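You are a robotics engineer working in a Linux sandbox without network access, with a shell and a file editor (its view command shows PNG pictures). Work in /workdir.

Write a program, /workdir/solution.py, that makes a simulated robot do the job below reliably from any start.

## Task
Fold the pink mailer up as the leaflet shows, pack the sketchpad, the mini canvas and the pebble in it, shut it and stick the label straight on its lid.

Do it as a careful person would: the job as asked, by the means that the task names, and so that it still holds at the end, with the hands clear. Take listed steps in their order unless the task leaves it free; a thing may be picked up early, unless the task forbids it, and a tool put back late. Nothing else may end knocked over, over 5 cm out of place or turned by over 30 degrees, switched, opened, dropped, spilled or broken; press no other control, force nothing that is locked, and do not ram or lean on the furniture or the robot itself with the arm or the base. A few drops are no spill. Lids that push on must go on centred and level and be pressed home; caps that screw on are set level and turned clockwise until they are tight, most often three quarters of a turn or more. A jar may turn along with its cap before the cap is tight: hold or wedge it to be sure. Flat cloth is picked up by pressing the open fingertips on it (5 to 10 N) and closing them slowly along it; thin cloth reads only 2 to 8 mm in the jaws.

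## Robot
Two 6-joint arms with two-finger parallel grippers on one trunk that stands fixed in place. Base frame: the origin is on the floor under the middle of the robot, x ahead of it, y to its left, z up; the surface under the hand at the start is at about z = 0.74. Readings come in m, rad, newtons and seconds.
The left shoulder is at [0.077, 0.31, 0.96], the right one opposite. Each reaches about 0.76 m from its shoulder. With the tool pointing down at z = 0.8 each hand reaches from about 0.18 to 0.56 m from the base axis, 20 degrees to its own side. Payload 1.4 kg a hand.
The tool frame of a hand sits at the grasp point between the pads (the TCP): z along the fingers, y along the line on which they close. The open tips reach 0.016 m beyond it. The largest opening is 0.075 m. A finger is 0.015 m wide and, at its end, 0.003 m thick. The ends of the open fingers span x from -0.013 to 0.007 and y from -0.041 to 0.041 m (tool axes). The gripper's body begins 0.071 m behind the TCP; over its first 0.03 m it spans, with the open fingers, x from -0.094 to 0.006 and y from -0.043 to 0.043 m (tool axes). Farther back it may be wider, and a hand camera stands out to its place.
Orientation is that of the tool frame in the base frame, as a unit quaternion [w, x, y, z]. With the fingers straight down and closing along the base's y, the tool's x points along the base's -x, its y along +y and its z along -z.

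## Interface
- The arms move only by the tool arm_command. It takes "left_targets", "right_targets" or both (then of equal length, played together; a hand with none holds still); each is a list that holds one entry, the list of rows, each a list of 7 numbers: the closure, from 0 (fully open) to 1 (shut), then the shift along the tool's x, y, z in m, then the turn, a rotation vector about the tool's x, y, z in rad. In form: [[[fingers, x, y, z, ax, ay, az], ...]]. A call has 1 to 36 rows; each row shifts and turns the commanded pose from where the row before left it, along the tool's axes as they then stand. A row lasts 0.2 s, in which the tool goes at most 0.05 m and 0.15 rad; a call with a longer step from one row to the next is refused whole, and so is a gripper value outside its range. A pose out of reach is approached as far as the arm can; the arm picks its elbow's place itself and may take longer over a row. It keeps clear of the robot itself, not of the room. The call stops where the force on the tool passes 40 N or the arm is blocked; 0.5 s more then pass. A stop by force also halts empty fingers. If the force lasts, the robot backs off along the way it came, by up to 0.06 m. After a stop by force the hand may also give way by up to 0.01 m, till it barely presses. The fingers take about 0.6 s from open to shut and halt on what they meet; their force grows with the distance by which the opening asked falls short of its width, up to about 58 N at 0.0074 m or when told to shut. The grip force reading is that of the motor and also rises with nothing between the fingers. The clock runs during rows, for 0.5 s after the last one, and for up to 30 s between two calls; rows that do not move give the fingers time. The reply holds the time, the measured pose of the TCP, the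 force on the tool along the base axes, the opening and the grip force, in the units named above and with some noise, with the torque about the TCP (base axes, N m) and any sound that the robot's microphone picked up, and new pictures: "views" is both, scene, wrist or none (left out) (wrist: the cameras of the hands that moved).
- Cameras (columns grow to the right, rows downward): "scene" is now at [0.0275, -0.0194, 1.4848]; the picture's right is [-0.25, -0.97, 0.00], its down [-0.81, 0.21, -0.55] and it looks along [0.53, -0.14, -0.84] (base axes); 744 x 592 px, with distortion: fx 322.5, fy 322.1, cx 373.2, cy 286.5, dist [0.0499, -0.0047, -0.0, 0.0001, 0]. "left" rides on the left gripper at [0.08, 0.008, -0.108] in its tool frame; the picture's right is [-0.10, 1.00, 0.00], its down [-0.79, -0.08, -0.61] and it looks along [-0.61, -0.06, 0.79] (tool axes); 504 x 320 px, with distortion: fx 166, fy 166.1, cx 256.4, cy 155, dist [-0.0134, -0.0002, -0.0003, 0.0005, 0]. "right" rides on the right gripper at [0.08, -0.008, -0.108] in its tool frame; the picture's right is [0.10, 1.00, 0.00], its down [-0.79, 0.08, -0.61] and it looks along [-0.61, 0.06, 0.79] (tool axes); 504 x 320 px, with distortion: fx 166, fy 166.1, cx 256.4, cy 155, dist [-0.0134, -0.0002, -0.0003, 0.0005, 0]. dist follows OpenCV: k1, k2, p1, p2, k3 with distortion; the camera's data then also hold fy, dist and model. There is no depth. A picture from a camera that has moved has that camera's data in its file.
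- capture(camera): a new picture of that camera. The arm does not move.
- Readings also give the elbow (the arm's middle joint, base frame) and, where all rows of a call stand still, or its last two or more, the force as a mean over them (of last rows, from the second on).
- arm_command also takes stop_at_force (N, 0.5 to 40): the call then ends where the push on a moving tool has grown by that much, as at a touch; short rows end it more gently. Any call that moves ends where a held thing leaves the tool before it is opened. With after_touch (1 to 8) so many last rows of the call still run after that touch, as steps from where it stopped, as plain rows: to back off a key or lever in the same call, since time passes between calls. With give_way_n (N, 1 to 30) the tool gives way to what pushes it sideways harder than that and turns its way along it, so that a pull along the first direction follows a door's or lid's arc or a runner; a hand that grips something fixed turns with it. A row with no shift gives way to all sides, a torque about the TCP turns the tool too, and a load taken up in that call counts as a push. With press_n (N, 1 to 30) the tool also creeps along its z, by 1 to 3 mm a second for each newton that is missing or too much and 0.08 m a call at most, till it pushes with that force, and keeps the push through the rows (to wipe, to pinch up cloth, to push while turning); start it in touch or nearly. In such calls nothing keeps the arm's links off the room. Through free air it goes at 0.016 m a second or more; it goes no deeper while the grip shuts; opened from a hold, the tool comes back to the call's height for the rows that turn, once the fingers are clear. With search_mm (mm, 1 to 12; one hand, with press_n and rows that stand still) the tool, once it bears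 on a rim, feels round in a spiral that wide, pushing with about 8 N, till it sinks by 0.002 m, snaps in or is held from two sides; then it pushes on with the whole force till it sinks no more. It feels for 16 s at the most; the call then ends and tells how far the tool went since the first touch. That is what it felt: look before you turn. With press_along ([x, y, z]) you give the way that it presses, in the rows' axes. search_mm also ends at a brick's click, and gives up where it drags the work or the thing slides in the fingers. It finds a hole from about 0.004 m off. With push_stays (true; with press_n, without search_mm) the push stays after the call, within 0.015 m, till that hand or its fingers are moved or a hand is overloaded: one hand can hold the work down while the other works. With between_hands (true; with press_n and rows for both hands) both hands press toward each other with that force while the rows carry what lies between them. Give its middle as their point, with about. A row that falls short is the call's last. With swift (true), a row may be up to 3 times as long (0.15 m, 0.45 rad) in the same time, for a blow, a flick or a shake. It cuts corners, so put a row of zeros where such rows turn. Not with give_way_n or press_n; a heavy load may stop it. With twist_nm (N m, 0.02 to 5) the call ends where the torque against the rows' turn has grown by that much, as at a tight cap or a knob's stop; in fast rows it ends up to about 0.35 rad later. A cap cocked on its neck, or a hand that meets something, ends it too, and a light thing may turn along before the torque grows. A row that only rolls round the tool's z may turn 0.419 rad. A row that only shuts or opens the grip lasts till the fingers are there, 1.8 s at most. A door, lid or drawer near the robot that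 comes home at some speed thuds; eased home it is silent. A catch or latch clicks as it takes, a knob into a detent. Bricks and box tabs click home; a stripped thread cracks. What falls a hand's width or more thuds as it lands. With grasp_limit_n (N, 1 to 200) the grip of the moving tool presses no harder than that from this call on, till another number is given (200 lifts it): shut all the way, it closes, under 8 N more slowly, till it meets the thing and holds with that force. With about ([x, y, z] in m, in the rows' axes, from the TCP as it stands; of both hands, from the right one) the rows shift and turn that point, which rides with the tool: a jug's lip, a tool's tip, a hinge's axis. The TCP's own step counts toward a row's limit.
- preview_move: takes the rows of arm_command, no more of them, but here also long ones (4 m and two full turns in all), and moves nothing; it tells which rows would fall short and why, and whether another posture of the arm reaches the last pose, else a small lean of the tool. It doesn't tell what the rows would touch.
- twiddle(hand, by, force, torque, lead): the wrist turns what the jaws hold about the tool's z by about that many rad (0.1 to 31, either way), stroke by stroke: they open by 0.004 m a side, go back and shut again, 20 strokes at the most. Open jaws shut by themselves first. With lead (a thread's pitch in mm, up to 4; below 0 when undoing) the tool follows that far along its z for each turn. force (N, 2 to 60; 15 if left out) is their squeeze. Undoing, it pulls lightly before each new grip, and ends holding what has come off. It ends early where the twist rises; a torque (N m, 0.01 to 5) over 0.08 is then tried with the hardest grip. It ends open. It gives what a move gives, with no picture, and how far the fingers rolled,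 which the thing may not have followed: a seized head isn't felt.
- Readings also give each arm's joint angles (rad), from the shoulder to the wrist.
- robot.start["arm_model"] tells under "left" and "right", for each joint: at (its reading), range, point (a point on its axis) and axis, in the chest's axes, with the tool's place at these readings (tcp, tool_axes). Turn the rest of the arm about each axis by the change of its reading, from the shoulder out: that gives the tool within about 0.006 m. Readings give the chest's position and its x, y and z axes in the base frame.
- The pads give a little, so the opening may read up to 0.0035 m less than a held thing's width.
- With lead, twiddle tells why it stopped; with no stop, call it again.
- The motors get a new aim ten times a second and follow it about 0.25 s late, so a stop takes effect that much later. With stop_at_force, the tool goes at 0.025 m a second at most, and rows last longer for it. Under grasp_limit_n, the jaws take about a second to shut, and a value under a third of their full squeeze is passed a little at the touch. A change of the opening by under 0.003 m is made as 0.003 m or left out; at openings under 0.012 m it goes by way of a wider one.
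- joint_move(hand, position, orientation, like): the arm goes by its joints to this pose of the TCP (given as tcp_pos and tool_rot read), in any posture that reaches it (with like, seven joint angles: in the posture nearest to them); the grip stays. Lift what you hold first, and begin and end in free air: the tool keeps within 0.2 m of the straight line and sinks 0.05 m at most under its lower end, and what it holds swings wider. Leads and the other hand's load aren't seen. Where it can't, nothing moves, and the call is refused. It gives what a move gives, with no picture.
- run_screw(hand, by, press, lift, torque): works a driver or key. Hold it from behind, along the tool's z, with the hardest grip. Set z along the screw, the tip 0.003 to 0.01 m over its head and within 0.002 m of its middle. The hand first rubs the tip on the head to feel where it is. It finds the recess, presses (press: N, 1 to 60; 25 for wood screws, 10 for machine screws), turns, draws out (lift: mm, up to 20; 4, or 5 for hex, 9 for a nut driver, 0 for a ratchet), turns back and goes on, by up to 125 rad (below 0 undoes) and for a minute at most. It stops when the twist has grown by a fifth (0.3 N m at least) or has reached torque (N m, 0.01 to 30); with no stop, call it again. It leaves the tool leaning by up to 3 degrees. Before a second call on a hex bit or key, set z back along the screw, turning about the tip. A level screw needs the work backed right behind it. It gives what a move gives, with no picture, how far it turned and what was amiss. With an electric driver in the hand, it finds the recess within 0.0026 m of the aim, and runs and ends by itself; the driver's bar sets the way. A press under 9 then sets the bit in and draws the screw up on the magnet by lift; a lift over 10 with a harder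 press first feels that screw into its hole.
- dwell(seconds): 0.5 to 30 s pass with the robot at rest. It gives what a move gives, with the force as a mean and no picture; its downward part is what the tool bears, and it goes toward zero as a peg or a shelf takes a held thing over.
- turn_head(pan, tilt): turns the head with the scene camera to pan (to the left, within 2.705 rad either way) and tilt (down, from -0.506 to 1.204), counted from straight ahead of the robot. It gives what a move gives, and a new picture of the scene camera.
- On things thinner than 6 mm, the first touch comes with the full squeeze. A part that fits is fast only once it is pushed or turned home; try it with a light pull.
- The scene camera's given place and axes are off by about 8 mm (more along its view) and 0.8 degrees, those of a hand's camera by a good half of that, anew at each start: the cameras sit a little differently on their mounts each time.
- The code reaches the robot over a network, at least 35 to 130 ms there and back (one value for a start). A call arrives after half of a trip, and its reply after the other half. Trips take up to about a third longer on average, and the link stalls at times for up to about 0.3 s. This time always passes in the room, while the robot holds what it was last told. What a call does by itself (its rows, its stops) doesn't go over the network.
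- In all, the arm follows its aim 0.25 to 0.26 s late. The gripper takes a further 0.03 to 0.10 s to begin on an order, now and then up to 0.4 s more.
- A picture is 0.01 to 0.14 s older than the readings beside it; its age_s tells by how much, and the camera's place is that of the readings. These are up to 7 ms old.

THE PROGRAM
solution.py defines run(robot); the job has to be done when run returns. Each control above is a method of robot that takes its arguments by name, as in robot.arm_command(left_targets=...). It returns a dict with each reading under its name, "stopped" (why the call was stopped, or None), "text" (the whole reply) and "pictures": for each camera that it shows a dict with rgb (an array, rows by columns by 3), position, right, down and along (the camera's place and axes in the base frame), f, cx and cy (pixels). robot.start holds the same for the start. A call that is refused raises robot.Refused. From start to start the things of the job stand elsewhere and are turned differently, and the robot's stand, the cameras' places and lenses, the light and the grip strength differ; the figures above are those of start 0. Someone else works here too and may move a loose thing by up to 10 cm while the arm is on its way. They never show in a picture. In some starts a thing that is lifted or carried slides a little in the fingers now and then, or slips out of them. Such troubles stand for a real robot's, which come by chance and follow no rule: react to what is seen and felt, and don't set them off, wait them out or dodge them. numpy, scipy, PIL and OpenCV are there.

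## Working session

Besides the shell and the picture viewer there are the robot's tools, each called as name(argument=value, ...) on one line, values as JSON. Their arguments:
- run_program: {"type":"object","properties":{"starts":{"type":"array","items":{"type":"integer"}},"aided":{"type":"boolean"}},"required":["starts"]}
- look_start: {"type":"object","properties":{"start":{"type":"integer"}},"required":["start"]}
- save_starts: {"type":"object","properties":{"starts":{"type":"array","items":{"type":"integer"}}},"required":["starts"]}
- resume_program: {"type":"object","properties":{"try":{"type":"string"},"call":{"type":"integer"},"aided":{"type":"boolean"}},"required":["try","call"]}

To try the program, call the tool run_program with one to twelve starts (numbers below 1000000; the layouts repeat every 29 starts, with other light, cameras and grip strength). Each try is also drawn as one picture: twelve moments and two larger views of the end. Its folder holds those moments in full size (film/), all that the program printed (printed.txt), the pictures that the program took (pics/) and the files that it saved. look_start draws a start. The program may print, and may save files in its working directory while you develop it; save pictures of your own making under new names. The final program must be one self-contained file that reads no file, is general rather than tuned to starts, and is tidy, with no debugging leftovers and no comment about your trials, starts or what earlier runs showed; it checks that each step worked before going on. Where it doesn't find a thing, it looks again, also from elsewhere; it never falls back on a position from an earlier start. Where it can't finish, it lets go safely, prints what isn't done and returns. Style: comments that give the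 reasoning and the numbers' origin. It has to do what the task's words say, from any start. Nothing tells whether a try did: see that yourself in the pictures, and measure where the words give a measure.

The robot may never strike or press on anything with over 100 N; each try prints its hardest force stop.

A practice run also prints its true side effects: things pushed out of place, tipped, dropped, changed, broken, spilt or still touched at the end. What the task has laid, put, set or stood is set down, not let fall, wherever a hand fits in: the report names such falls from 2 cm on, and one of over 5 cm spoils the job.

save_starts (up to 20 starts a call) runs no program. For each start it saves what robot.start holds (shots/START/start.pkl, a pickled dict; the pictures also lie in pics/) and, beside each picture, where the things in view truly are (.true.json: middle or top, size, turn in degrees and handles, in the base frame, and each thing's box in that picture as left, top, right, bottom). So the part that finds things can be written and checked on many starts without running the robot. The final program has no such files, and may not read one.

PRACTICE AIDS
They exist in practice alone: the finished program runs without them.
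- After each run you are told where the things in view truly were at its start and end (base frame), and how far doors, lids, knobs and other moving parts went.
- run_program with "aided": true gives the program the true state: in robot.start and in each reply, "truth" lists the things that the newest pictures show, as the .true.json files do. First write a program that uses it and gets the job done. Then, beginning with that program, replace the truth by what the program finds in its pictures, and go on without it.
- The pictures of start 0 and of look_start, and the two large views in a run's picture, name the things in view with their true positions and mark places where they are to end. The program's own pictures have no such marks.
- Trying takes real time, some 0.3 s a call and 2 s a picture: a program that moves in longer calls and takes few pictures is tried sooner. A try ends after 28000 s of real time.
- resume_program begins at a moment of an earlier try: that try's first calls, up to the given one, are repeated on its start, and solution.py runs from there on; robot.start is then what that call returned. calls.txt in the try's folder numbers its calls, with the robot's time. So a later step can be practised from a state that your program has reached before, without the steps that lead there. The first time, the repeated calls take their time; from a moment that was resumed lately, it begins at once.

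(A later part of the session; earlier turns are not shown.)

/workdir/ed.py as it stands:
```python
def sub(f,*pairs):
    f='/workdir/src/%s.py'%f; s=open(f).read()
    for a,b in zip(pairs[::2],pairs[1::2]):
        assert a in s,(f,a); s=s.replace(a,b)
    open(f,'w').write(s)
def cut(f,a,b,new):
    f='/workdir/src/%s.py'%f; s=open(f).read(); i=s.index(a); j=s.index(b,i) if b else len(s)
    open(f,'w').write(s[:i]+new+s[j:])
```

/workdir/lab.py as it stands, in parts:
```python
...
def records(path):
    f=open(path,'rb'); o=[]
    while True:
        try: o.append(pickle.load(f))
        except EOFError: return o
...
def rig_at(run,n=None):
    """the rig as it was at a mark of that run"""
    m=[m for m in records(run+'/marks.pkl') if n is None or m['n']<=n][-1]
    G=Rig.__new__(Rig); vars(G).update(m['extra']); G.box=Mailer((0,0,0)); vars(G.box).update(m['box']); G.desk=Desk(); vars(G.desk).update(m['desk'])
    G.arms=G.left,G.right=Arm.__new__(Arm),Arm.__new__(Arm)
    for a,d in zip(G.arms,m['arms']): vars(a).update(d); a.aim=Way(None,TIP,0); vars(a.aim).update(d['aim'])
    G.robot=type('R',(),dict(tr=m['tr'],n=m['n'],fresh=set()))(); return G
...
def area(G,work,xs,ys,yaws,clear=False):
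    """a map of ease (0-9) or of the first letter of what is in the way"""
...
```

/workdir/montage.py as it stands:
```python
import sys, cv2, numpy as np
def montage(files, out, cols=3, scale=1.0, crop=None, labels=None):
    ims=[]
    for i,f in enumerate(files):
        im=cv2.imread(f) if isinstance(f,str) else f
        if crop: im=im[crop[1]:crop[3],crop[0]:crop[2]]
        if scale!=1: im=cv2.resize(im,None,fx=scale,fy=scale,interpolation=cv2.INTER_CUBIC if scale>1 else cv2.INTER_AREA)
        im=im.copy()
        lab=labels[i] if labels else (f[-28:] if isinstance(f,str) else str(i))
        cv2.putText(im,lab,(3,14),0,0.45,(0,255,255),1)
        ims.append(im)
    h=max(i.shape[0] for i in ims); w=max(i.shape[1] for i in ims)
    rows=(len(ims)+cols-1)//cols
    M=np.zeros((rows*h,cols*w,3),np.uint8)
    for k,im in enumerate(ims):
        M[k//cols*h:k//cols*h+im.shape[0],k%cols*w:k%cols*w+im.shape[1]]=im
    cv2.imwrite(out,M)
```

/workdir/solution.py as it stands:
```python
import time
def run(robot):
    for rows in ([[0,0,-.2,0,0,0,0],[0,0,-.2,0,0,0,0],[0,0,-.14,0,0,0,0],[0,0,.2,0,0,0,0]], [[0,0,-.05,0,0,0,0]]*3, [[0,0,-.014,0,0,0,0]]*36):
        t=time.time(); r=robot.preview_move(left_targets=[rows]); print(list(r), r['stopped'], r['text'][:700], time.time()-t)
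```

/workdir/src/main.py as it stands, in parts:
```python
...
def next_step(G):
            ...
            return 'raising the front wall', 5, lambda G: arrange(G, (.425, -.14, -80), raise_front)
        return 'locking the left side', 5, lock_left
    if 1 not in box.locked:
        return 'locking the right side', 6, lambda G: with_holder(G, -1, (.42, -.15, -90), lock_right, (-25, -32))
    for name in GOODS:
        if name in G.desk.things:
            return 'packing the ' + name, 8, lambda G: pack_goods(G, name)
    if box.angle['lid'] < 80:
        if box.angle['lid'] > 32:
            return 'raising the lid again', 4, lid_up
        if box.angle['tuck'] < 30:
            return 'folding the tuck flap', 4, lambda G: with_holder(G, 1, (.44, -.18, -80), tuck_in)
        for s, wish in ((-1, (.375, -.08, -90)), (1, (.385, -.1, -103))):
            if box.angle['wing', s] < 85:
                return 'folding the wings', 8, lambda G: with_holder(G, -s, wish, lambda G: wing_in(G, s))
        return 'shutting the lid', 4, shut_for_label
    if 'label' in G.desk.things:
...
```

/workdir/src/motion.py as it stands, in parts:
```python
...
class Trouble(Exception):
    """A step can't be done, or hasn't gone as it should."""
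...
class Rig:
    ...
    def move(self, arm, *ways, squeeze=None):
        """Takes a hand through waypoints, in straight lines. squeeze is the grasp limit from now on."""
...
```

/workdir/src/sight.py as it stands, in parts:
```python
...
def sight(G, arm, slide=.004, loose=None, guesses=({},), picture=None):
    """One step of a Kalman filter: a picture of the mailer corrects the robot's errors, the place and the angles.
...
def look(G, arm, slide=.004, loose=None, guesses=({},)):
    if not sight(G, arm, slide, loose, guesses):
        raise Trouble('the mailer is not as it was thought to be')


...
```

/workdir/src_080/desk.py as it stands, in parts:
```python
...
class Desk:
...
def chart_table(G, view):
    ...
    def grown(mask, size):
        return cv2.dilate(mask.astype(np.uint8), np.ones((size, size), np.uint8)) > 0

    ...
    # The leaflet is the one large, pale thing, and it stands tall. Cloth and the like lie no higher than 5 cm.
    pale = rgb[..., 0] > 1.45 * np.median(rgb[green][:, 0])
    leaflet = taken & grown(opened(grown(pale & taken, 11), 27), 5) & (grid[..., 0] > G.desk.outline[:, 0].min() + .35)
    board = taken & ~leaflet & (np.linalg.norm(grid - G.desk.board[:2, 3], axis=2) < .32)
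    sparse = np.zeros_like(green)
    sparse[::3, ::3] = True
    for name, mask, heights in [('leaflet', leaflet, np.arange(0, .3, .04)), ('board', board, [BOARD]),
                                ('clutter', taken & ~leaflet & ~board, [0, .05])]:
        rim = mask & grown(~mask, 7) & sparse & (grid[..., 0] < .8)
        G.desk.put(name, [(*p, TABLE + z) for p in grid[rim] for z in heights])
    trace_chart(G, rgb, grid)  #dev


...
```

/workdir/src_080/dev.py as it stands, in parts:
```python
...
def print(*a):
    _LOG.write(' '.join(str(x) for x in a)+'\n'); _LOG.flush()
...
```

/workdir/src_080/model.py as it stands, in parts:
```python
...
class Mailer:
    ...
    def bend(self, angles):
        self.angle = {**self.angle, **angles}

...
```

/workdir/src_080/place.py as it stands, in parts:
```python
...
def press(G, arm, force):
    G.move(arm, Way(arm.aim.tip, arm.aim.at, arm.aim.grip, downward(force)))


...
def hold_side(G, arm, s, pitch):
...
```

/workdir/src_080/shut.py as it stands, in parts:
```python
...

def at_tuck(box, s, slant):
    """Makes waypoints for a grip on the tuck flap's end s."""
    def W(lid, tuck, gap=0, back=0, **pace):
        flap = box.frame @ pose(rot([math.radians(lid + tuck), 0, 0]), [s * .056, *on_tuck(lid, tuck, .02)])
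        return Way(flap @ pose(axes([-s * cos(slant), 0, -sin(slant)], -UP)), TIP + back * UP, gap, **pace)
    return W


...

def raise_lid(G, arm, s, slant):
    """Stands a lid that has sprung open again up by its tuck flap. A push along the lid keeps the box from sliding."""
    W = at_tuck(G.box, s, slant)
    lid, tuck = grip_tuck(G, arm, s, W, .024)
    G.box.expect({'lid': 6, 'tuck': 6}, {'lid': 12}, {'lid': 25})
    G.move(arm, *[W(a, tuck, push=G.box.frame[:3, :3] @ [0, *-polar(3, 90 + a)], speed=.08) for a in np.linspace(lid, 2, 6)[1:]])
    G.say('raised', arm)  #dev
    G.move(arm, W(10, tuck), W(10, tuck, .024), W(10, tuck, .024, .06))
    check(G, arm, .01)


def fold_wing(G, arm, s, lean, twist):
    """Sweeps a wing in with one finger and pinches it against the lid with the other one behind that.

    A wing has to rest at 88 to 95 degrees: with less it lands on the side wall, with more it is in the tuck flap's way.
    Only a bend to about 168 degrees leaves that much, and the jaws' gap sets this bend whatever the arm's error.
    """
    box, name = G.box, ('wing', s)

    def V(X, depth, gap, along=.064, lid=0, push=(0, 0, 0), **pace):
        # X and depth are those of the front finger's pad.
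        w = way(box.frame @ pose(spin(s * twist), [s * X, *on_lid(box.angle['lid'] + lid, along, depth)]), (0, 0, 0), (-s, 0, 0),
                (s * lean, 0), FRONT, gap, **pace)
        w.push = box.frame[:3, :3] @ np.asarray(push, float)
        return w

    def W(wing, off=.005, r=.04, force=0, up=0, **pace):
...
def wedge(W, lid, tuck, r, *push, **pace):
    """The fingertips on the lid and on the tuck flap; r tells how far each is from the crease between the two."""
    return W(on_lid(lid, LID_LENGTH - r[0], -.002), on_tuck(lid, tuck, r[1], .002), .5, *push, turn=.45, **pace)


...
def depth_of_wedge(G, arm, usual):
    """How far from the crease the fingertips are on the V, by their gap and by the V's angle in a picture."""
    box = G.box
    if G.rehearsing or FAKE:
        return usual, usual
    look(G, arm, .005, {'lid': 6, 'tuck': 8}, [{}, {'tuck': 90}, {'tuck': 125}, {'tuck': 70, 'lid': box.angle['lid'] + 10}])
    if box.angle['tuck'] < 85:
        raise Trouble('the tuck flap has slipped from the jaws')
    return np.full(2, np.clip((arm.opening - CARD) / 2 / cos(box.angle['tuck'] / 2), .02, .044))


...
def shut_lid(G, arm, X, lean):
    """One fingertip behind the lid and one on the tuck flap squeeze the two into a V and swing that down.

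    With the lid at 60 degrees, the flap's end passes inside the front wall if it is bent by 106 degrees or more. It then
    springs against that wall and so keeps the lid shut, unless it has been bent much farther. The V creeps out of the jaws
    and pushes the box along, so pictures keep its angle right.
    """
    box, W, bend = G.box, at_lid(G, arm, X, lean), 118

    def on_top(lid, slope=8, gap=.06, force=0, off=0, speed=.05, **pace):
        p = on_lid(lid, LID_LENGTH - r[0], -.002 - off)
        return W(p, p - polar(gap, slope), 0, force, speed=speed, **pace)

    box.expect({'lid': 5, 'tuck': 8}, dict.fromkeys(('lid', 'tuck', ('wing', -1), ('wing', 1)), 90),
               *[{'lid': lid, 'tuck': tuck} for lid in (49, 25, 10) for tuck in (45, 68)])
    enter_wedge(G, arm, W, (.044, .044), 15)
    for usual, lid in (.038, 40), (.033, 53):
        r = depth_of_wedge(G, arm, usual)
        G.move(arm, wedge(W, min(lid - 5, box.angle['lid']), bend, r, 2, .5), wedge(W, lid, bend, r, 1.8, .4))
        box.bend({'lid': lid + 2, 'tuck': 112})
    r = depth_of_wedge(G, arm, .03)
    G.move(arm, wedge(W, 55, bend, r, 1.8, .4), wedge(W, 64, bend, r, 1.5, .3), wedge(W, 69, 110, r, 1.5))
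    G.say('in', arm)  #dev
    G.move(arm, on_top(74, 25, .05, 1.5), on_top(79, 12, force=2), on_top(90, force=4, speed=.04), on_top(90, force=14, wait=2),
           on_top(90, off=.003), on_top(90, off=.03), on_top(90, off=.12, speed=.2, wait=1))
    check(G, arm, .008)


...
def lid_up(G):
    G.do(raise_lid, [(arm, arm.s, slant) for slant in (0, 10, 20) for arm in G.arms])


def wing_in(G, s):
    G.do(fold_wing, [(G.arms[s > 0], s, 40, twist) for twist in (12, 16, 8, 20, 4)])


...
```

```bash
cd /workdir; cat > e.py <<'E'
from ed import *
sub('shut',"(0, 0, 0), (-s, 0, 0),\n","(0, 0, 0), (camera, 0, 0),\n",
"""    box, name = G.box, ('wing', s)
""","""    # A finger only passes under the tuck flap if its upper edge, straight or sloping, rises at no more than 50 degrees.
    box, name, camera = G.box, ('wing', s), s if lean > 60 else -s
""","""    G.do(fold_wing, [(G.arms[s > 0], s, 40, twist) for twist in (12, 16, 8, 20, 4)])""",
"""    G.do(fold_wing, [(G.arms[s > 0], s, 40, twist) for twist in (12, 16, 8, 20, 4)] + [(G.arms[s > 0], s, 82, twist) for twist in (12, 6)])""",
"    look(G, arm, .005, {'lid': 6, 'tuck': 8}, [{}, {'tuck': 90}","    sight(G, arm, .005, {'lid': 6, 'tuck': 8}, [{}, {'tuck': 90}",
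"def at_tuck(box, s, slant):","def at_tuck(box, s, slant, camera=-1):",
"-sin(slant)], -UP))","-sin(slant)], camera * UP))",
"def raise_lid(G, arm, s, slant):","def raise_lid(G, arm, s, slant, camera):",
"    W = at_tuck(G.box, s, slant)\n","    W = at_tuck(G.box, s, slant, camera)\n",
"[(arm, arm.s, slant) for slant in (0, 10, 20) for arm in G.arms]","[(arm, arm.s, slant, camera) for slant in (0, 15, 30, 45) for camera in (-1, 1) for arm in G.arms]")
sub('main',"box.angle['lid'] > 32","box.angle['lid'] > 24")
sub('desk',"""        rim = mask & grown(~mask, 7) & sparse & (grid[..., 0] < .8)
        G.desk.put(name, [(*p, TABLE + z) for p in grid[rim] for z in heights])""",
"""        # The rim will do for what is tall; the flat board could be overlooked from within.
        cells = mask & (grown(~mask, 7) | board) & sparse & (grid[..., 0] < .8)
        G.desk.put(name, [(*p, TABLE + z) for p in grid[cells] for z in heights])""")
E
python3 e.py; cat > t1.py <<'E'
import lab,sys
from lab import *
lab.FAKE=True
if sys.argv[1]=='b':
  run='runs/080_start0'
  G=rig_at(run,353)
  for lid,tuck in (28,61),(49,48),(49,68):
    G.box.bend({'lid':lid,'tuck':tuck}); print(lid,tuck)
    area(G,lid_up,[.36,.38,.40,.42,.44],np.arange(-.23,-.04,.03),[-135,-120,-105,-90,-75],clear=True)
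else:
  run='runs/080_start15'
  n=[m['n'] for m in records(run+'/marks.pkl') if m['name']=='folding the wings'][0]
  G=rig_at(run,n)
  s=-1
  def f(G):
    def h(G,p):
        hold_side(G,G.arms[s<0],-s,p); press(G,G.arms[s<0],8); wing_in(G,s)
    G.do(h,[(p,) for p in (-35,-42,-28)])
  area(G,f,[.34,.36,.38,.40,.42,.44],np.arange(-.33,-.14,.03),[-135,-125,-115,-105,-95,-85,-75,-65,-55])
E
(python3 t1.py b > /tmp/a4 & python3 t1.py a > /tmp/a15; wait); cat /tmp/a4 /tmp/a15
```

```text
28 61
yaw x=0.36  x=0.38  x=0.40  x=0.42  x=0.44  y -0.23 -0.05000000000000002
-135 jtttttw jttwwww jjjjjjj jjjjjjj jjjjjjj
-120 tttjjjj wjjjjjj jjjjjjj jjjjjjj jjjjjjj
-105 9971jjj 8950jjj 0440jjj jj02112 jjjjjjj
 -90 0000jjj 0000jjj 2000jjj 7300jjj 9853101
 -75 jjjjjjj jjjjjjj jjjjjjj 0jjjjjj 000jjjj
49 48
yaw x=0.36  x=0.38  x=0.40  x=0.42  x=0.44  y -0.23 -0.05000000000000002
-135 tttttjj tttttjj tttwjjj wjjjjjj jjjjjjj
-120 ttjttwj ttttjjj jjjjjjj jjjjjjj jjjjjjj
-105 ttttjjj ttjjjjj 0jjjjjj jjjjjjj jjjjjjj
 -90 jjjjjjj jjjjjjj jjjjjjj jjjjjjj jjjjjjj
 -75 jjjjjjj jjjjjjj jjjjjjj rjjjjjj rrrjjjj
49 68
yaw x=0.36  x=0.38  x=0.40  x=0.42  x=0.44  y -0.23 -0.05000000000000002
-135 jttjjjj jttjjjj tjjjjjj jjjjjjj jjjjjjj
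-120 jjjtjjj jjjjjjj jjjjjjj jjjjjjj jjjjjjj
-105 jjjjjjj jjjjjjj jjjjjjj jjjjjjj jjjjjjj
 -90 jjjjjjj 40jjjjj 8520jjj 9972jjj 9951jjj
 -75 jjjjjjj jjjjjjj jjjjjjj rjjjjjj rrrjjjj
yaw x=0.34  x=0.36  x=0.38  x=0.40  x=0.42  x=0.44  y -0.33 -0.1500000000000002
-135 tttttcc ttttttc ttttttt ttrrccc rrrrrrr rrrrrrc
-125 tttttct ttttttt tttttct tttttcc rrrrrrr rrrrrrr
-115 ttttttc tttttct tttttcc tttttct rrrrrrr rrrrrrr
-105 ttttttt tttttct tttttcc rrrrrcr rrrrrcr rrrrrrr
 -95 ttttttc ttttttc tttttct r6530cw rr52wcw rrr1wcc
 -85 ttttttc tttttct 77662co 99982c0 99992cc 59994cc
 -75 tttttct 8882ooc 9991occ 9991coc 9991occ 99971cc
 -65 859980c 99993cc 99980oo 9991occ 9981ccc 9981oco
 -55 77772jc 999860c 99992cc 99993cc 99990oc 9998coo
```

```bash
cd /workdir; cat > e.py <<'E'
from ed import *
sub('main',"box.angle['lid'] > 24","box.angle['lid'] > 36")
sub('shut',"""        G.move(arm, wedge(W, min(lid - 5, box.angle['lid']), bend, r, 2, .5), wedge(W, lid, bend, r, 1.8, .4))
""","""        lid = max(lid, box.angle['lid'])
        G.move(arm, wedge(W, box.angle['lid'] - 1, bend, r, 2, .5), wedge(W, lid, bend, r, 1.8, .4))
""","""    r = depth_of_wedge(G, arm, .03)
""","""    r = depth_of_wedge(G, arm, .03)
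    if box.angle['tuck'] < 100:
        raise Trouble('the tuck flap would land outside')
""")
E
python3 e.py; ./mk.py lost=6; cat dryall.sh; timeout 560 ./dryall.sh 1 4 15 3 10 13 2>&1 | cut -c1-260
```

```text
built 2768
#!/bin/bash
# dryall.sh [starts]: dry runs, one line each
cd /workdir; S=${@:-$(seq 0 19)}
echo $S | tr ' ' '\n' | xargs -P2 -I{} sh -c 'OMP_NUM_THREADS=1 OPENBLAS_NUM_THREADS=1 timeout 500 python3 dry.py {}'
for i in $S; do echo "$i: $(grep '^==' dry/$i/log.txt | tail -1 | cut -d'|' -f2 | cut -d'[' -f1) drags $(grep -c '^> drag\|^> carry' dry/$i/log.txt) routes $(grep -c ^ROUTE dry/$i/log.txt) minease $(grep -o 'ease [0-9.]* .*' dry/$i/log.txt | sort | head -1 | cut -c6-) | $(grep -v '^ \.\|^>\|^==\|^ROUTE' dry/$i/log.txt | tail -2 | tr '\n' ';' | cut -c1-130)"; done
1:  call 350 t 759 real 36  drags 6 routes 1 minease 0.24 a joint ends  | done;
4:  call 364 t 766 real 76  drags 7 routes 1 minease 0.03 other things  | done;
15:  call 378 t 778 real 88  drags 10 routes 1 minease 0.13 other things  | done;
3:  call 366 t 769 real 52  drags 6 routes 2 minease 0.20 other things  | done;
10:  call 352 t 758 real 40  drags 5 routes 1 minease 0.24 other things  | done;
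13:  call 356 t 745 real 48  drags 7 routes 1 minease 0.22 a joint ends  | done;
```

```bash
cd /workdir; for i in 1 4 15 3 10 13; do echo "--$i"; awk '/^== locking the left/{f=1} /^== locking the right/{f=0} f&&/^(>|==|ROUTE)/' dry/$i/log.txt | cut -c1-62 | sed 's/^> //; s/the //g; s/ease //' | tr '\n' ';'; echo; done; grep -h 'ease 0.[01]' dry/{4,15}/log.txt | cut -c1-80
```

```text
--1
== locking left side | call 109 t 298 real 8 [379 -199 -52;close_at (0.39 -0.15 -130) 0.62 other things ;bring_there (0.39 -0.15 -139) 0.47 card meets thing;drag R 1 1 -8 (0.39 -0.15 -139) 0.98 card meets thi;hold_base L -0.015 -0.042 (-13 -27) ;raise_wall R 1 1 25 -42 1 0.47 strokes are too shor;hold_ear L -1 -33 ;capture R 1 3 0.47 trunk ;roll_side L -1 -19 36 36 0.70 other arm ;ROUTE right 178 -11 mm 3;
--4
== locking left side | call 109 t 290 real 15 [462 -198 -1;close_at (0.39 -0.18 -121) 0.03 other things ;bring_there (0.39 -0.18 -121) 0.03 table's edge ;bring_there (0.4 -0.18 -121) 0.26 table's edge ;drag R 1 1 -8 (0.4 -0.18 -121) 0.26 table's edge ;hold_base L -0.015 -0.042 (-13 -27) ;raise_wall R 1 1 18 -42 1 0.54 strokes are too shor;hold_ear L -1 -33 ;capture R 1 3 0.16 mailer ;roll_side L -1 -19 36 16 -0.01 other things SLACK;ROUTE right 181 -12 mm 3;
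--15
== locking left side | call 113 t 299 real 23 [381 -319 -6;close_at (0.39 -0.24 -130) 0.13 other things ;bring_there (0.39 -0.24 -130) 0.13 card meets thing;bring_there (0.38 -0.24 -130) 0.30 card meets thing;drag R -1 1 -8 (0.38 -0.24 -130) 0.30 card meets th;hold_base L -0.015 -0.042 (-13 -27) ;raise_wall R 1 1 25 -34 1 0.35 strokes are too shor;hold_ear L -1 -43 0.51 out of reach ;capture R 1 3 0.15 mailer ;roll_side L -1 -31 36 16 0.53 mailer ;ROUTE right 186 -11 mm 3;
--3
== locking left side | call 109 t 291 real 9 [362 -289 -34;close_at (0.37 -0.18 -139) 0.62 other things ;bring_there (0.37 -0.18 -130) 0.54 card meets thing;drag R -1 1 -8 (0.37 -0.18 -130) 0.80 card meets th;hold_base L -0.015 -0.042 (-13 -27) ;raise_wall R 1 1 32 -28 1 0.54 strokes are too shor;hold_ear L -1 -33 ;capture R 1 3 0.85 other arm ;roll_side L -1 -31 44 44 0.49 other things ;ROUTE right 185 -9 mm 3;
--10
== locking left side | call 105 t 290 real 5 [365 -260 -52;close_at (0.37 -0.12 -121) 0.56 other things ;bring_there (0.37 -0.15 -130) 0.54 strokes are too ;drag R 1 1 -8 (0.37 -0.15 -130) ;hold_base L -0.015 -0.042 (-13 -27) ;raise_wall R 1 1 25 -34 1 0.35 strokes are too shor;hold_ear L -1 -33 ;capture R 1 3 0.68 mailer ;roll_side L -1 -31 36 16 0.78 other things ;ROUTE right 180 -11 mm 3;
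--13
== locking left side | call 110 t 297 real 10 [405 -292 -6;close_at (0.41 -0.21 -130) 0.31 push is too weak ;bring_there (0.41 -0.21 -139) 0.47 card meets thing;drag R 1 1 -8 (0.41 -0.21 -139) 0.97 card meets thi;hold_base L -0.015 -0.042 (-13 -27) 0.93 out of reach ;raise_wall R 1 1 25 -42 1 0.47 strokes are too shor;hold_ear L -1 -43 ;capture R 1 3 0.30 mailer ;roll_side L -1 -31 36 16 0.69 mailer ;ROUTE right 180 -12 mm 3;
> close_at (0.39 -0.18 -121) ease 0.03 other things 
> bring_there (0.39 -0.18 -121) ease 0.03 the table's edge 
> capture R 1 3 ease 0.16 the mailer 
> close_at (0.39 -0.24 -130) ease 0.13 other things 
> bring_there (0.39 -0.24 -130) ease 0.13 the card meets things 
> capture R 1 3 ease 0.15 the mailer 
```

run_program(starts=[29,31,32,33,34,35,36,37,38,43,44,45], aided=true)

```text
start 29: the program ran to its end; ended at 877 s after 437 calls; force stops 0; side effects: none; picture: runs/082_start29/film.png
truly, at the start (base frame, m): pink mailer middle [0.41, -0.205, 0.741], turned -80.0 degrees; sketchpad middle [0.33, 0.119, 0.754], turned 3.0 degrees; pink mailer inside top [0.414, -0.205, 0.743], turned -80.0 degrees; mini canvas middle [0.408, 0.166, 0.754], turned -81.0 degrees; pebble middle [0.415, 0.087, 0.755], turned 95.0 degrees; label middle [0.542, 0.138, 0.821], turned -85.0 degrees; pink mailer left front ear middle [0.302, -0.106, 0.741], turned to -0.0 degrees (shut 90.0, open 0.0); pink mailer left outer wall middle [0.389, -0.082, 0.741], turned to -0.0 degrees (shut 90.0, open 0.0); pink mailer left wall top middle [0.383, -0.048, 0.741], turned to 0.0 degrees (shut 90.0, open 0.0); pink mailer front wall middle [0.321, -0.221, 0.741], turned to 0.0 degrees (shut 90.0, open 0.0); pink mailer left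 inner wall middle [0.377, -0.014, 0.741], turned to 0.0 degrees (shut 90.0, open 0.0); pink mailer left back ear middle [0.478, -0.076, 0.741], turned to 0.0 degrees (shut 90.0, open 0.0); pink mailer back wall middle [0.5, -0.19, 0.741], turned to -0.0 degrees (shut 90.0, open 0.0); pink mailer right front ear middle [0.342, -0.335, 0.741], turned to -0.0 degrees (shut 90.0, open 0.0); pink mailer right outer wall middle [0.432, -0.329, 0.741], turned to -0.0 degrees (shut 90.0, open 0.0); pink mailer left lid wing middle [0.57, -0.071, 0.741], turned to 0.0 degrees (shut 90.0, open 0.0)
truly, at the end (base frame, m): label middle [0.39, -0.116, 0.804], turned -111.0 degrees; folded white t-shirt middle [0.387, -0.72, 0.771], turned -89.0 degrees; folded teal t-shirt middle [0.397, -0.715, 0.75], turned -91.0 degrees; pink mailer right wall top middle [0.375, -0.185, 0.805], turned to 84.7 degrees (shut 90.0, open 0.0); pink mailer right outer wall middle [0.375, -0.189, 0.773], turned to 89.6 degrees (shut 90.0, open 0.0); pink mailer right inner wall middle [0.376, -0.182, 0.774], turned to 94.6 degrees (shut 90.0, open 0.0)
truly, parts that move: pink mailer left front ear turns from 90 (shut) to 0 (open) degrees: -0 at the start, -0 to 167.2 on the way, 89.5 at the end; pink mailer left outer wall turns from 90 (shut) to 0 (open) degrees: -0 at the start, -0.1 to 90.3 on the way, 89.6 at the end; pink mailer left wall top turns from 90 (shut) to 0 (open) degrees: 0 at the start, -0.4 to 110.1 on the way, 91.2 at the end; pink mailer front wall turns from 90 (shut) to 0 (open) degrees: 0 at the start, 0 to 91.9 on the way, 89.4 at the end; pink mailer left inner wall turns from 90 (shut) to 0 (open) degrees: 0 at the start, 0 to 111.5 on the way, 88.2 at the end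; pink mailer left back ear turns from 90 (shut) to 0 (open) degrees: 0 at the start, 0 to 168.1 on the way, 89.5 at the end; pink mailer back wall turns from 90 (shut) to 0 (open) degrees: -0 at the start, -1 to 91.6 on the way, 90.8 at the end; pink mailer right front ear turns from 90 (shut) to 0 (open) degrees: -0 at the start, -0 to 166.1 on the way, 89.5 at the end

start 31: the program ran to its end; ended at 1171 s after 556 calls; force stops 0; side effects: none; picture: runs/082_start31/film.png
truly, at the start (base frame, m): pink mailer middle [0.407, -0.359, 0.741], turned -116.0 degrees; sketchpad middle [0.293, 0.146, 0.754], turned -19.0 degrees; pink mailer inside top [0.41, -0.361, 0.743], turned -116.0 degrees; mini canvas middle [0.383, 0.161, 0.754], turned -103.0 degrees; pebble middle [0.36, 0.085, 0.755], turned 73.0 degrees; label middle [0.497, 0.085, 0.821], turned -107.0 degrees; pink mailer left front ear middle [0.377, -0.216, 0.741], turned to -0.0 degrees (shut 90.0, open 0.0); pink mailer front wall middle [0.325, -0.32, 0.741], turned to 0.0 degrees (shut 90.0, open 0.0); pink mailer left outer wall middle [0.461, -0.247, 0.741], turned to -0.0 degrees (shut 90.0, open 0.0); pink mailer left wall top middle [0.476, -0.215, 0.741], turned to 0.0 degrees (shut 90.0, open 0.0); pink mailer right front ear middle [0.276, -0.425, 0.741], turned to -0.0 degrees (shut 90.0, open 0.0); pink mailer left inner wall middle [0.491, -0.184, 0.741], turned to 0.0 degrees (shut 90.0, open 0.0); pink mailer right outer wall middle [0.352, -0.472, 0.741], turned to -0.0 degrees (shut 90.0, open 0.0); pink mailer left back ear middle [0.537, -0.293, 0.741], turned to 0.0 degrees (shut 90.0, open 0.0); pink mailer back wall middle [0.488, -0.399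, 0.741], turned to -0.0 degrees (shut 90.0, open 0.0); pink mailer right wall top middle [0.337, -0.503, 0.741], turned to 0.0 degrees (shut 90.0, open 0.0)
truly, at the end (base frame, m): label middle [0.403, -0.121, 0.804], turned -109.0 degrees; pink mailer right wall top middle [0.391, -0.193, 0.805], turned to 89.1 degrees (shut 90.0, open 0.0); folded white t-shirt middle [0.387, -0.77, 0.771], turned -89.0 degrees; pink mailer right outer wall middle [0.39, -0.196, 0.773], turned to 89.6 degrees (shut 90.0, open 0.0); folded teal t-shirt middle [0.397, -0.766, 0.75], turned -91.0 degrees; pink mailer right inner wall middle [0.392, -0.189, 0.774], turned to 90.2 degrees (shut 90.0, open 0.0)
truly, parts that move: pink mailer left front ear turns from 90 (shut) to 0 (open) degrees: -0 at the start, -0 to 165 on the way, 89.5 at the end; pink mailer front wall turns from 90 (shut) to 0 (open) degrees: 0 at the start, -1.5 to 92.3 on the way, 89.4 at the end; pink mailer left outer wall turns from 90 (shut) to 0 (open) degrees: -0 at the start, -0.1 to 90.2 on the way, 89.6 at the end; pink mailer left wall top turns from 90 (shut) to 0 (open) degrees: 0 at the start, -0.7 to 101.5 on the way, 87.8 at the end; pink mailer right front ear turns from 90 (shut) to 0 (open) degrees: -0 at the start, -0 to 167.3 on the way, 89.5 at the end; pink mailer left inner wall turns from 90 (shut) to 0 (open) degrees: 0 at the start, 0 to 109.4 on the way, 91.5 at the end; pink mailer right outer wall turns from 90 (shut) to 0 (open) degrees: -0 at the start, -0.1 to 90.1 on the way, 89.6 at the end; pink mailer left back ear turns from 90 (shut) to 0 (open) degrees: 0 at the start, 0 to 169.5 on the way, 89.5 at the end

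start 32: the program ran to its end; ended at 1096 s after 527 calls; force stops 0; side effects: none; picture: runs/082_start32/film.png
truly, at the start (base frame, m): pink mailer middle [0.343, -0.19, 0.741], turned -92.0 degrees; sketchpad middle [0.576, 0.102, 0.754], turned 171.0 degrees; pink mailer inside top [0.347, -0.19, 0.743], turned -92.0 degrees; mini canvas middle [0.49, 0.072, 0.754], turned 87.0 degrees; pebble middle [0.5, 0.152, 0.755], turned -97.0 degrees; label middle [0.365, 0.128, 0.821], turned 83.0 degrees; pink mailer front wall middle [0.253, -0.186, 0.741], turned to 0.0 degrees (shut 90.0, open 0.0); pink mailer left front ear middle [0.258, -0.07, 0.741], turned to -0.0 degrees (shut 90.0, open 0.0); pink mailer left outer wall middle [0.347, -0.065, 0.741], turned to -0.0 degrees (shut 90.0, open 0.0); pink mailer left wall top middle [0.349, -0.03, 0.741], turned to 0.0 degrees (shut 90.0, open 0.0); pink mailer back wall middle [0.433, -0.193, 0.741], turned to -0.0 degrees (shut 90.0, open 0.0); pink mailer left back ear middle [0.436, -0.077, 0.741], turned to 0.0 degrees (shut 90.0, open 0.0); pink mailer left inner wall middle [0.35, 0.004, 0.741], turned to 0.0 degrees (shut 90.0, open 0.0); pink mailer right front ear middle [0.249, -0.303, 0.741], turned to -0.0 degrees (shut 90.0, open 0.0); pink mailer right outer wall middle [0.338, -0.315, 0.741], turned to -0.0 degrees (shut 90.0, open 0.0); pink mailer right back ear middle [0.428, -0.309, 0.741], turned to 0.0 degrees (shut 90.0, open 0.0)
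truly, at the end (base frame, m): label middle [0.417, -0.114, 0.804], turned 76.0 degrees; folded white t-shirt middle [0.337, -0.72, 0.771], turned -89.0 degrees; folded teal t-shirt middle [0.347, -0.716, 0.75], turned -91.0 degrees; pink mailer right wall top middle [0.396, -0.183, 0.805], turned to 88.8 degrees (shut 90.0, open 0.0); pink mailer right outer wall middle [0.395, -0.186, 0.773], turned to 89.6 degrees (shut 90.0, open 0.0); pink mailer right inner wall middle [0.397, -0.179, 0.774], turned to 90.5 degrees (shut 90.0, open 0.0); label feeder middle [0.325, 0.133, 0.783], turned 83.0 degrees
truly, parts that move: pink mailer front wall turns from 90 (shut) to 0 (open) degrees: 0 at the start, -0.9 to 92.3 on the way, 89.3 at the end; pink mailer left front ear turns from 90 (shut) to 0 (open) degrees: -0 at the start, -0 to 166.6 on the way, 89.5 at the end; pink mailer left outer wall turns from 90 (shut) to 0 (open) degrees: -0 at the start, -0.2 to 90.2 on the way, 89.6 at the end; pink mailer left wall top turns from 90 (shut) to 0 (open) degrees: 0 at the start, -0.5 to 98.5 on the way, 83 at the end; pink mailer back wall turns from 90 (shut) to 0 (open) degrees: -0 at the start, -0.4 to 92.3 on the way, 90.8 at the end; pink mailer left back ear turns from 90 (shut) to 0 (open) degrees: 0 at the start, 0 to 166.2 on the way, 89.5 at the end; pink mailer left inner wall turns from 90 (shut) to 0 (open) degrees: 0 at the start, 0 to 109.8 on the way, 96.3 at the end; pink mailer right front ear turns from 90 (shut) to 0 (open) degrees: -0 at the start, -0 to 167.5 on the way, 89.5 at the end

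start 33: the program ran to its end; ended at 568 s after 245 calls; force stops 0; side effects: none; picture: runs/082_start33/film.png
truly, at the start (base frame, m): pink mailer middle [0.463, -0.244, 0.741], turned -112.0 degrees; sketchpad middle [0.675, 0.225, 0.754], turned -151.0 degrees; pink mailer inside top [0.466, -0.245, 0.743], turned -112.0 degrees; mini canvas middle [0.626, 0.148, 0.754], turned 125.0 degrees; pebble middle [0.584, 0.217, 0.755], turned -59.0 degrees; label middle [0.494, 0.114, 0.821], turned 121.0 degrees; pink mailer front wall middle [0.379, -0.21, 0.741], turned to 0.0 degrees (shut 90.0, open 0.0); pink mailer left front ear middle [0.424, -0.102, 0.741], turned to -0.0 degrees (shut 90.0, open 0.0); pink mailer right front ear middle [0.336, -0.317, 0.741], turned to -0.0 degrees (shut 90.0, open 0.0); pink mailer left outer wall middle [0.51, -0.128, 0.741], turned to -0.0 degrees (shut 90.0, open 0.0); pink mailer left wall top middle [0.523, -0.096, 0.741], turned to 0.0 degrees (shut 90.0, open 0.0); label feeder middle [0.459, 0.093, 0.783], turned 121.0 degrees; pink mailer left inner wall middle [0.536, -0.064, 0.741], turned to 0.0 degrees (shut 90.0, open 0.0); pink mailer right outer wall middle [0.415, -0.359, 0.741], turned to -0.0 degrees (shut 90.0, open 0.0); pink mailer left back ear middle [0.589, -0.17, 0.741], turned to 0.0 degrees (shut 90.0, open 0.0); pink mailer back wall middle [0.547, -0.278, 0.741], turned to -0.0 degrees (shut 90.0, open 0.0)
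truly, at the end (base frame, m): pink mailer middle [0.41, -0.157, 0.781], turned -116.0 degrees; sketchpad middle [0.675, 0.225, 0.754], turned -151.0 degrees; pink mailer inside top [0.414, -0.158, 0.78], turned -116.0 degrees; mini canvas middle [0.626, 0.148, 0.754], turned 125.0 degrees; pebble middle [0.584, 0.217, 0.755], turned -59.0 degrees; label middle [0.494, 0.114, 0.821], turned 121.0 degrees; pink mailer right front ear middle [0.349, -0.228, 0.855], turned to 85.8 degrees (shut 90.0, open 0.0); pink mailer right outer wall middle [0.355, -0.269, 0.782], turned to 0.4 degrees (shut 90.0, open 0.0); pink mailer right wall top middle [0.34, -0.3, 0.782], turned to -0.4 degrees (shut 90.0, open 0.0); pink mailer right inner wall middle [0.332, -0.332, 0.79], turned to 19.9 degrees (shut 90.0, open 0.0); pink mailer front wall middle [0.366, -0.135, 0.851], turned to 38.2 degrees (shut 90.0, open 0.0); pink mailer right back ear middle [0.436, -0.271, 0.768], turned to 87.8 degrees (shut 90.0, open 0.0); pink mailer left front ear middle [0.43, -0.064, 0.855], turned to 87.2 degrees (shut 90.0, open 0.0); pink mailer back wall middle [0.478, -0.19, 0.742], turned to 42.2 degrees (shut 90.0, open 0.0); pink mailer right lid wing middle [0.512, -0.324, 0.742], turned to 0.4 degrees (shut 90.0, open 0.0); pink mailer lid middle [0.558, -0.229, 0.742], turned to -0.2 degrees (shut 90.0, open 0.0)
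truly, parts that move: pink mailer front wall turns from 90 (shut) to 0 (open) degrees: 0 at the start, -0.3 to 85.8 on the way, 38.2 at the end; pink mailer left front ear turns from 90 (shut) to 0 (open) degrees: -0 at the start, -0 to 166.2 on the way, 87.2 at the end; pink mailer right front ear turns from 90 (shut) to 0 (open) degrees: -0 at the start, -0 to 166.5 on the way, 85.8 at the end; pink mailer left outer wall turns from 90 (shut) to 0 (open) degrees: -0 at the start, -0.1 to 43.2 on the way, 28.2 at the end; pink mailer left wall top turns from 90 (shut) to 0 (open) degrees: 0 at the start, -0.4 to 95.8 on the way, 48.1 at the end; pink mailer left inner wall turns from 90 (shut) to 0 (open) degrees: 0 at the start, 0 to 44.6 on the way, 12 at the end; pink mailer right outer wall turns from 90 (shut) to 0 (open) degrees: -0 at the start, -0.1 to 0.8 on the way, 0.4 at the end; pink mailer left back ear turns from 90 (shut) to 0 (open) degrees: 0 at the start, 0 to 166.2 on the way, 88.3 at the end

start 34: the program ran to its end; ended at 893 s after 453 calls; force stops 0; side effects: none; picture: runs/082_start34/film.png
truly, at the start (base frame, m): pink mailer middle [0.395, -0.132, 0.741], turned -70.0 degrees; sketchpad middle [0.414, 0.235, 0.754], turned -14.0 degrees; pink mailer inside top [0.399, -0.13, 0.743], turned -70.0 degrees; mini canvas middle [0.503, 0.257, 0.754], turned -98.0 degrees; pebble middle [0.486, 0.179, 0.755], turned 78.0 degrees; label middle [0.622, 0.191, 0.821], turned -102.0 degrees; pink mailer left front ear middle [0.272, -0.053, 0.741], turned to -0.0 degrees (shut 90.0, open 0.0); pink mailer front wall middle [0.311, -0.163, 0.741], turned to 0.0 degrees (shut 90.0, open 0.0); pink mailer left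 outer wall middle [0.352, -0.014, 0.741], turned to -0.0 degrees (shut 90.0, open 0.0); pink mailer left wall top middle [0.341, 0.018, 0.741], turned to 0.0 degrees (shut 90.0, open 0.0); pink mailer left inner wall middle [0.329, 0.051, 0.741], turned to 0.0 degrees (shut 90.0, open 0.0); pink mailer left back ear middle [0.439, 0.008, 0.741], turned to 0.0 degrees (shut 90.0, open 0.0); pink mailer back wall middle [0.481, -0.101, 0.741], turned to -0.0 degrees (shut 90.0, open 0.0); pink mailer right front ear middle [0.352, -0.271, 0.741], turned to -0.0 degrees (shut 90.0, open 0.0); pink mailer right outer wall middle [0.438, -0.249, 0.741], turned to -0.0 degrees (shut 90.0, open 0.0); small grey board middle [0.553, 0.205, 0.743], turned -102.0 degrees
truly, at the end (base frame, m): label middle [0.414, -0.116, 0.804], turned -109.0 degrees; folded white t-shirt middle [0.437, -0.67, 0.771], turned -89.0 degrees; folded teal t-shirt middle [0.447, -0.666, 0.75], turned -91.0 degrees; pink mailer right wall top middle [0.401, -0.184, 0.805], turned to 86.7 degrees (shut 90.0, open 0.0); pink mailer right outer wall middle [0.4, -0.187, 0.773], turned to 89.6 degrees (shut 90.0, open 0.0); pink mailer right inner wall middle [0.402, -0.18, 0.774], turned to 92.6 degrees (shut 90.0, open 0.0)
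truly, parts that move: pink mailer left front ear turns from 90 (shut) to 0 (open) degrees: -0 at the start, -0 to 165.1 on the way, 89.5 at the end; pink mailer front wall turns from 90 (shut) to 0 (open) degrees: 0 at the start, -0.7 to 92.2 on the way, 89.3 at the end; pink mailer left outer wall turns from 90 (shut) to 0 (open) degrees: -0 at the start, -0.2 to 90.3 on the way, 89.6 at the end; pink mailer left wall top turns from 90 (shut) to 0 (open) degrees: 0 at the start, -0.2 to 99.2 on the way, 88.9 at the end; pink mailer left inner wall turns from 90 (shut) to 0 (open) degrees: 0 at the start, 0 to 104.8 on the way, 90.4 at the end; pink mailer left back ear turns from 90 (shut) to 0 (open) degrees: 0 at the start, 0 to 168.7 on the way, 89.5 at the end; pink mailer back wall turns from 90 (shut) to 0 (open) degrees: -0 at the start, -0.3 to 92.3 on the way, 90.8 at the end; pink mailer right front ear turns from 90 (shut) to 0 (open) degrees: -0 at the start, -0 to 168.4 on the way, 89.5 at the end

start 35: the program ran to its end; ended at 1075 s after 508 calls; force stops 0; side effects: mailer flap is still touched; picture: runs/082_start35/film.png
truly, at the start (base frame, m): pink mailer middle [0.437, -0.241, 0.741], turned -72.0 degrees; sketchpad middle [0.674, 0.281, 0.754], turned -147.0 degrees; pink mailer inside top [0.441, -0.24, 0.743], turned -72.0 degrees; mini canvas middle [0.629, 0.201, 0.754], turned 129.0 degrees; pebble middle [0.583, 0.266, 0.755], turned -55.0 degrees; label middle [0.499, 0.158, 0.821], turned 125.0 degrees; pink mailer left inner wall middle [0.378, -0.057, 0.741], turned to 0.0 degrees (shut 90.0, open 0.0); pink mailer left wall top middle [0.388, -0.089, 0.741], turned to 0.0 degrees (shut 90.0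, open 0.0); pink mailer left front ear middle [0.317, -0.158, 0.741], turned to -0.0 degrees (shut 90.0, open 0.0); pink mailer left outer wall middle [0.399, -0.122, 0.741], turned to -0.0 degrees (shut 90.0, open 0.0); pink mailer left back ear middle [0.486, -0.103, 0.741], turned to 0.0 degrees (shut 90.0, open 0.0); pink mailer front wall middle [0.351, -0.269, 0.741], turned to 0.0 degrees (shut 90.0, open 0.0); label feeder middle [0.466, 0.135, 0.783], turned 125.0 degrees; pink mailer back wall middle [0.524, -0.213, 0.741], turned to -0.0 degrees (shut 90.0, open 0.0); pink mailer left lid wing middle [0.576, -0.086, 0.741], turned to 0.0 degrees (shut 90.0, open 0.0); pink mailer right front ear middle [0.388, -0.379, 0.741], turned to -0.0 degrees (shut 90.0, open 0.0)
truly, at the end (base frame, m): pink mailer middle [0.471, -0.125, 0.741], turned -101.0 degrees; sketchpad middle [0.495, -0.094, 0.751], turned -101.0 degrees; pink mailer inside top [0.474, -0.126, 0.743], turned -101.0 degrees; mini canvas middle [0.495, -0.164, 0.751], turned 170.0 degrees; pebble middle [0.444, -0.151, 0.752], turned -34.0 degrees; label middle [0.499, 0.158, 0.821], turned 125.0 degrees; pink mailer tuck flap middle [0.41, -0.114, 0.844], turned to 71.7 degrees (shut 90.0, open 0.0); pink mailer lid middle [0.479, -0.127, 0.834], turned to 58.8 degrees (shut 90.0, open 0.0); pink mailer right lid wing middle [0.452, -0.206, 0.814], turned to 89.4 degrees (shut 90.0, open 0.0); pink mailer right wall top middle [0.454, -0.214, 0.805], turned to 87.4 degrees (shut 90.0, open 0.0); pink mailer front wall middle [0.412, -0.115, 0.773], turned to 89.7 degrees (shut 90.0, open 0.0); pink mailer right inner wall middle [0.455, -0.21, 0.774], turned to 91.9 degrees (shut 90.0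, open 0.0); pink mailer right outer wall middle [0.453, -0.217, 0.773], turned to 89.6 degrees (shut 90.0, open 0.0); pink mailer left lid wing middle [0.482, -0.046, 0.814], turned to 93.9 degrees (shut 90.0, open 0.0); pink mailer back wall middle [0.528, -0.136, 0.773], turned to 90.9 degrees (shut 90.0, open 0.0); pink mailer left wall top middle [0.487, -0.037, 0.805], turned to 82.8 degrees (shut 90.0, open 0.0)
truly, parts that move: pink mailer left inner wall turns from 90 (shut) to 0 (open) degrees: 0 at the start, 0 to 111 on the way, 96.7 at the end; pink mailer left wall top turns from 90 (shut) to 0 (open) degrees: 0 at the start, -0.4 to 108 on the way, 82.8 at the end; pink mailer left front ear turns from 90 (shut) to 0 (open) degrees: -0 at the start, -0 to 165.9 on the way, 89.5 at the end; pink mailer left outer wall turns from 90 (shut) to 0 (open) degrees: -0 at the start, -0.2 to 90.4 on the way, 89.6 at the end; pink mailer left back ear turns from 90 (shut) to 0 (open) degrees: 0 at the start, 0 to 168.4 on the way, 89.5 at the end; pink mailer front wall turns from 90 (shut) to 0 (open) degrees: 0 at the start, -0.9 to 92.3 on the way, 89.7 at the end; pink mailer back wall turns from 90 (shut) to 0 (open) degrees: -0 at the start, -0.5 to 91.2 on the way, 90.9 at the end; pink mailer left lid wing turns from 90 (shut) to 0 (open) degrees: 0 at the start, 0 to 172 on the way, 93.9 at the end

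start 36: the program ran to its end; ended at 922 s after 449 calls; force stops 0; side effects: none; picture: runs/082_start36/film.png
truly, at the start (base frame, m): pink mailer middle [0.429, -0.146, 0.741], turned -77.0 degrees; sketchpad middle [0.447, 0.382, 0.754], turned -40.0 degrees; pink mailer inside top [0.433, -0.145, 0.743], turned -77.0 degrees; mini canvas middle [0.537, 0.363, 0.754], turned -124.0 degrees; pebble middle [0.487, 0.3, 0.755], turned 52.0 degrees; label middle [0.614, 0.251, 0.821], turned -128.0 degrees; pink mailer left front ear middle [0.316, -0.053, 0.741], turned to -0.0 degrees (shut 90.0, open 0.0); pink mailer left wall top middle [0.394, 0.01, 0.741], turned to 0.0 degrees (shut 90.0, open 0.0); pink mailer left outer wall middle [0.401, -0.024, 0.741], turned to -0.0 degrees (shut 90.0, open 0.0); pink mailer left inner wall middle [0.386, 0.043, 0.741], turned to 0.0 degrees (shut 90.0, open 0.0); pink mailer front wall middle [0.341, -0.166, 0.741], turned to 0.0 degrees (shut 90.0, open 0.0); pink mailer left back ear middle [0.49, -0.013, 0.741], turned to 0.0 degrees (shut 90.0, open 0.0); pink mailer right front ear middle [0.368, -0.279, 0.741], turned to -0.0 degrees (shut 90.0, open 0.0); pink mailer back wall middle [0.518, -0.126, 0.741], turned to -0.0 degrees (shut 90.0, open 0.0); pink mailer right outer wall middle [0.457, -0.268, 0.741], turned to -0.0 degrees (shut 90.0, open 0.0); pink mailer left lid wing middle [0.581, -0.003, 0.741], turned to 0.0 degrees (shut 90.0, open 0.0)
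truly, at the end (base frame, m): label middle [0.387, -0.12, 0.804], turned -111.0 degrees; folded white t-shirt middle [0.437, -0.57, 0.771], turned -89.0 degrees; folded teal t-shirt middle [0.447, -0.565, 0.75], turned -91.0 degrees; pink mailer right wall top middle [0.37, -0.187, 0.805], turned to 86.1 degrees (shut 90.0, open 0.0); pink mailer right outer wall middle [0.369, -0.191, 0.773], turned to 89.6 degrees (shut 90.0, open 0.0); pink mailer right inner wall middle [0.371, -0.184, 0.774], turned to 93.2 degrees (shut 90.0, open 0.0)
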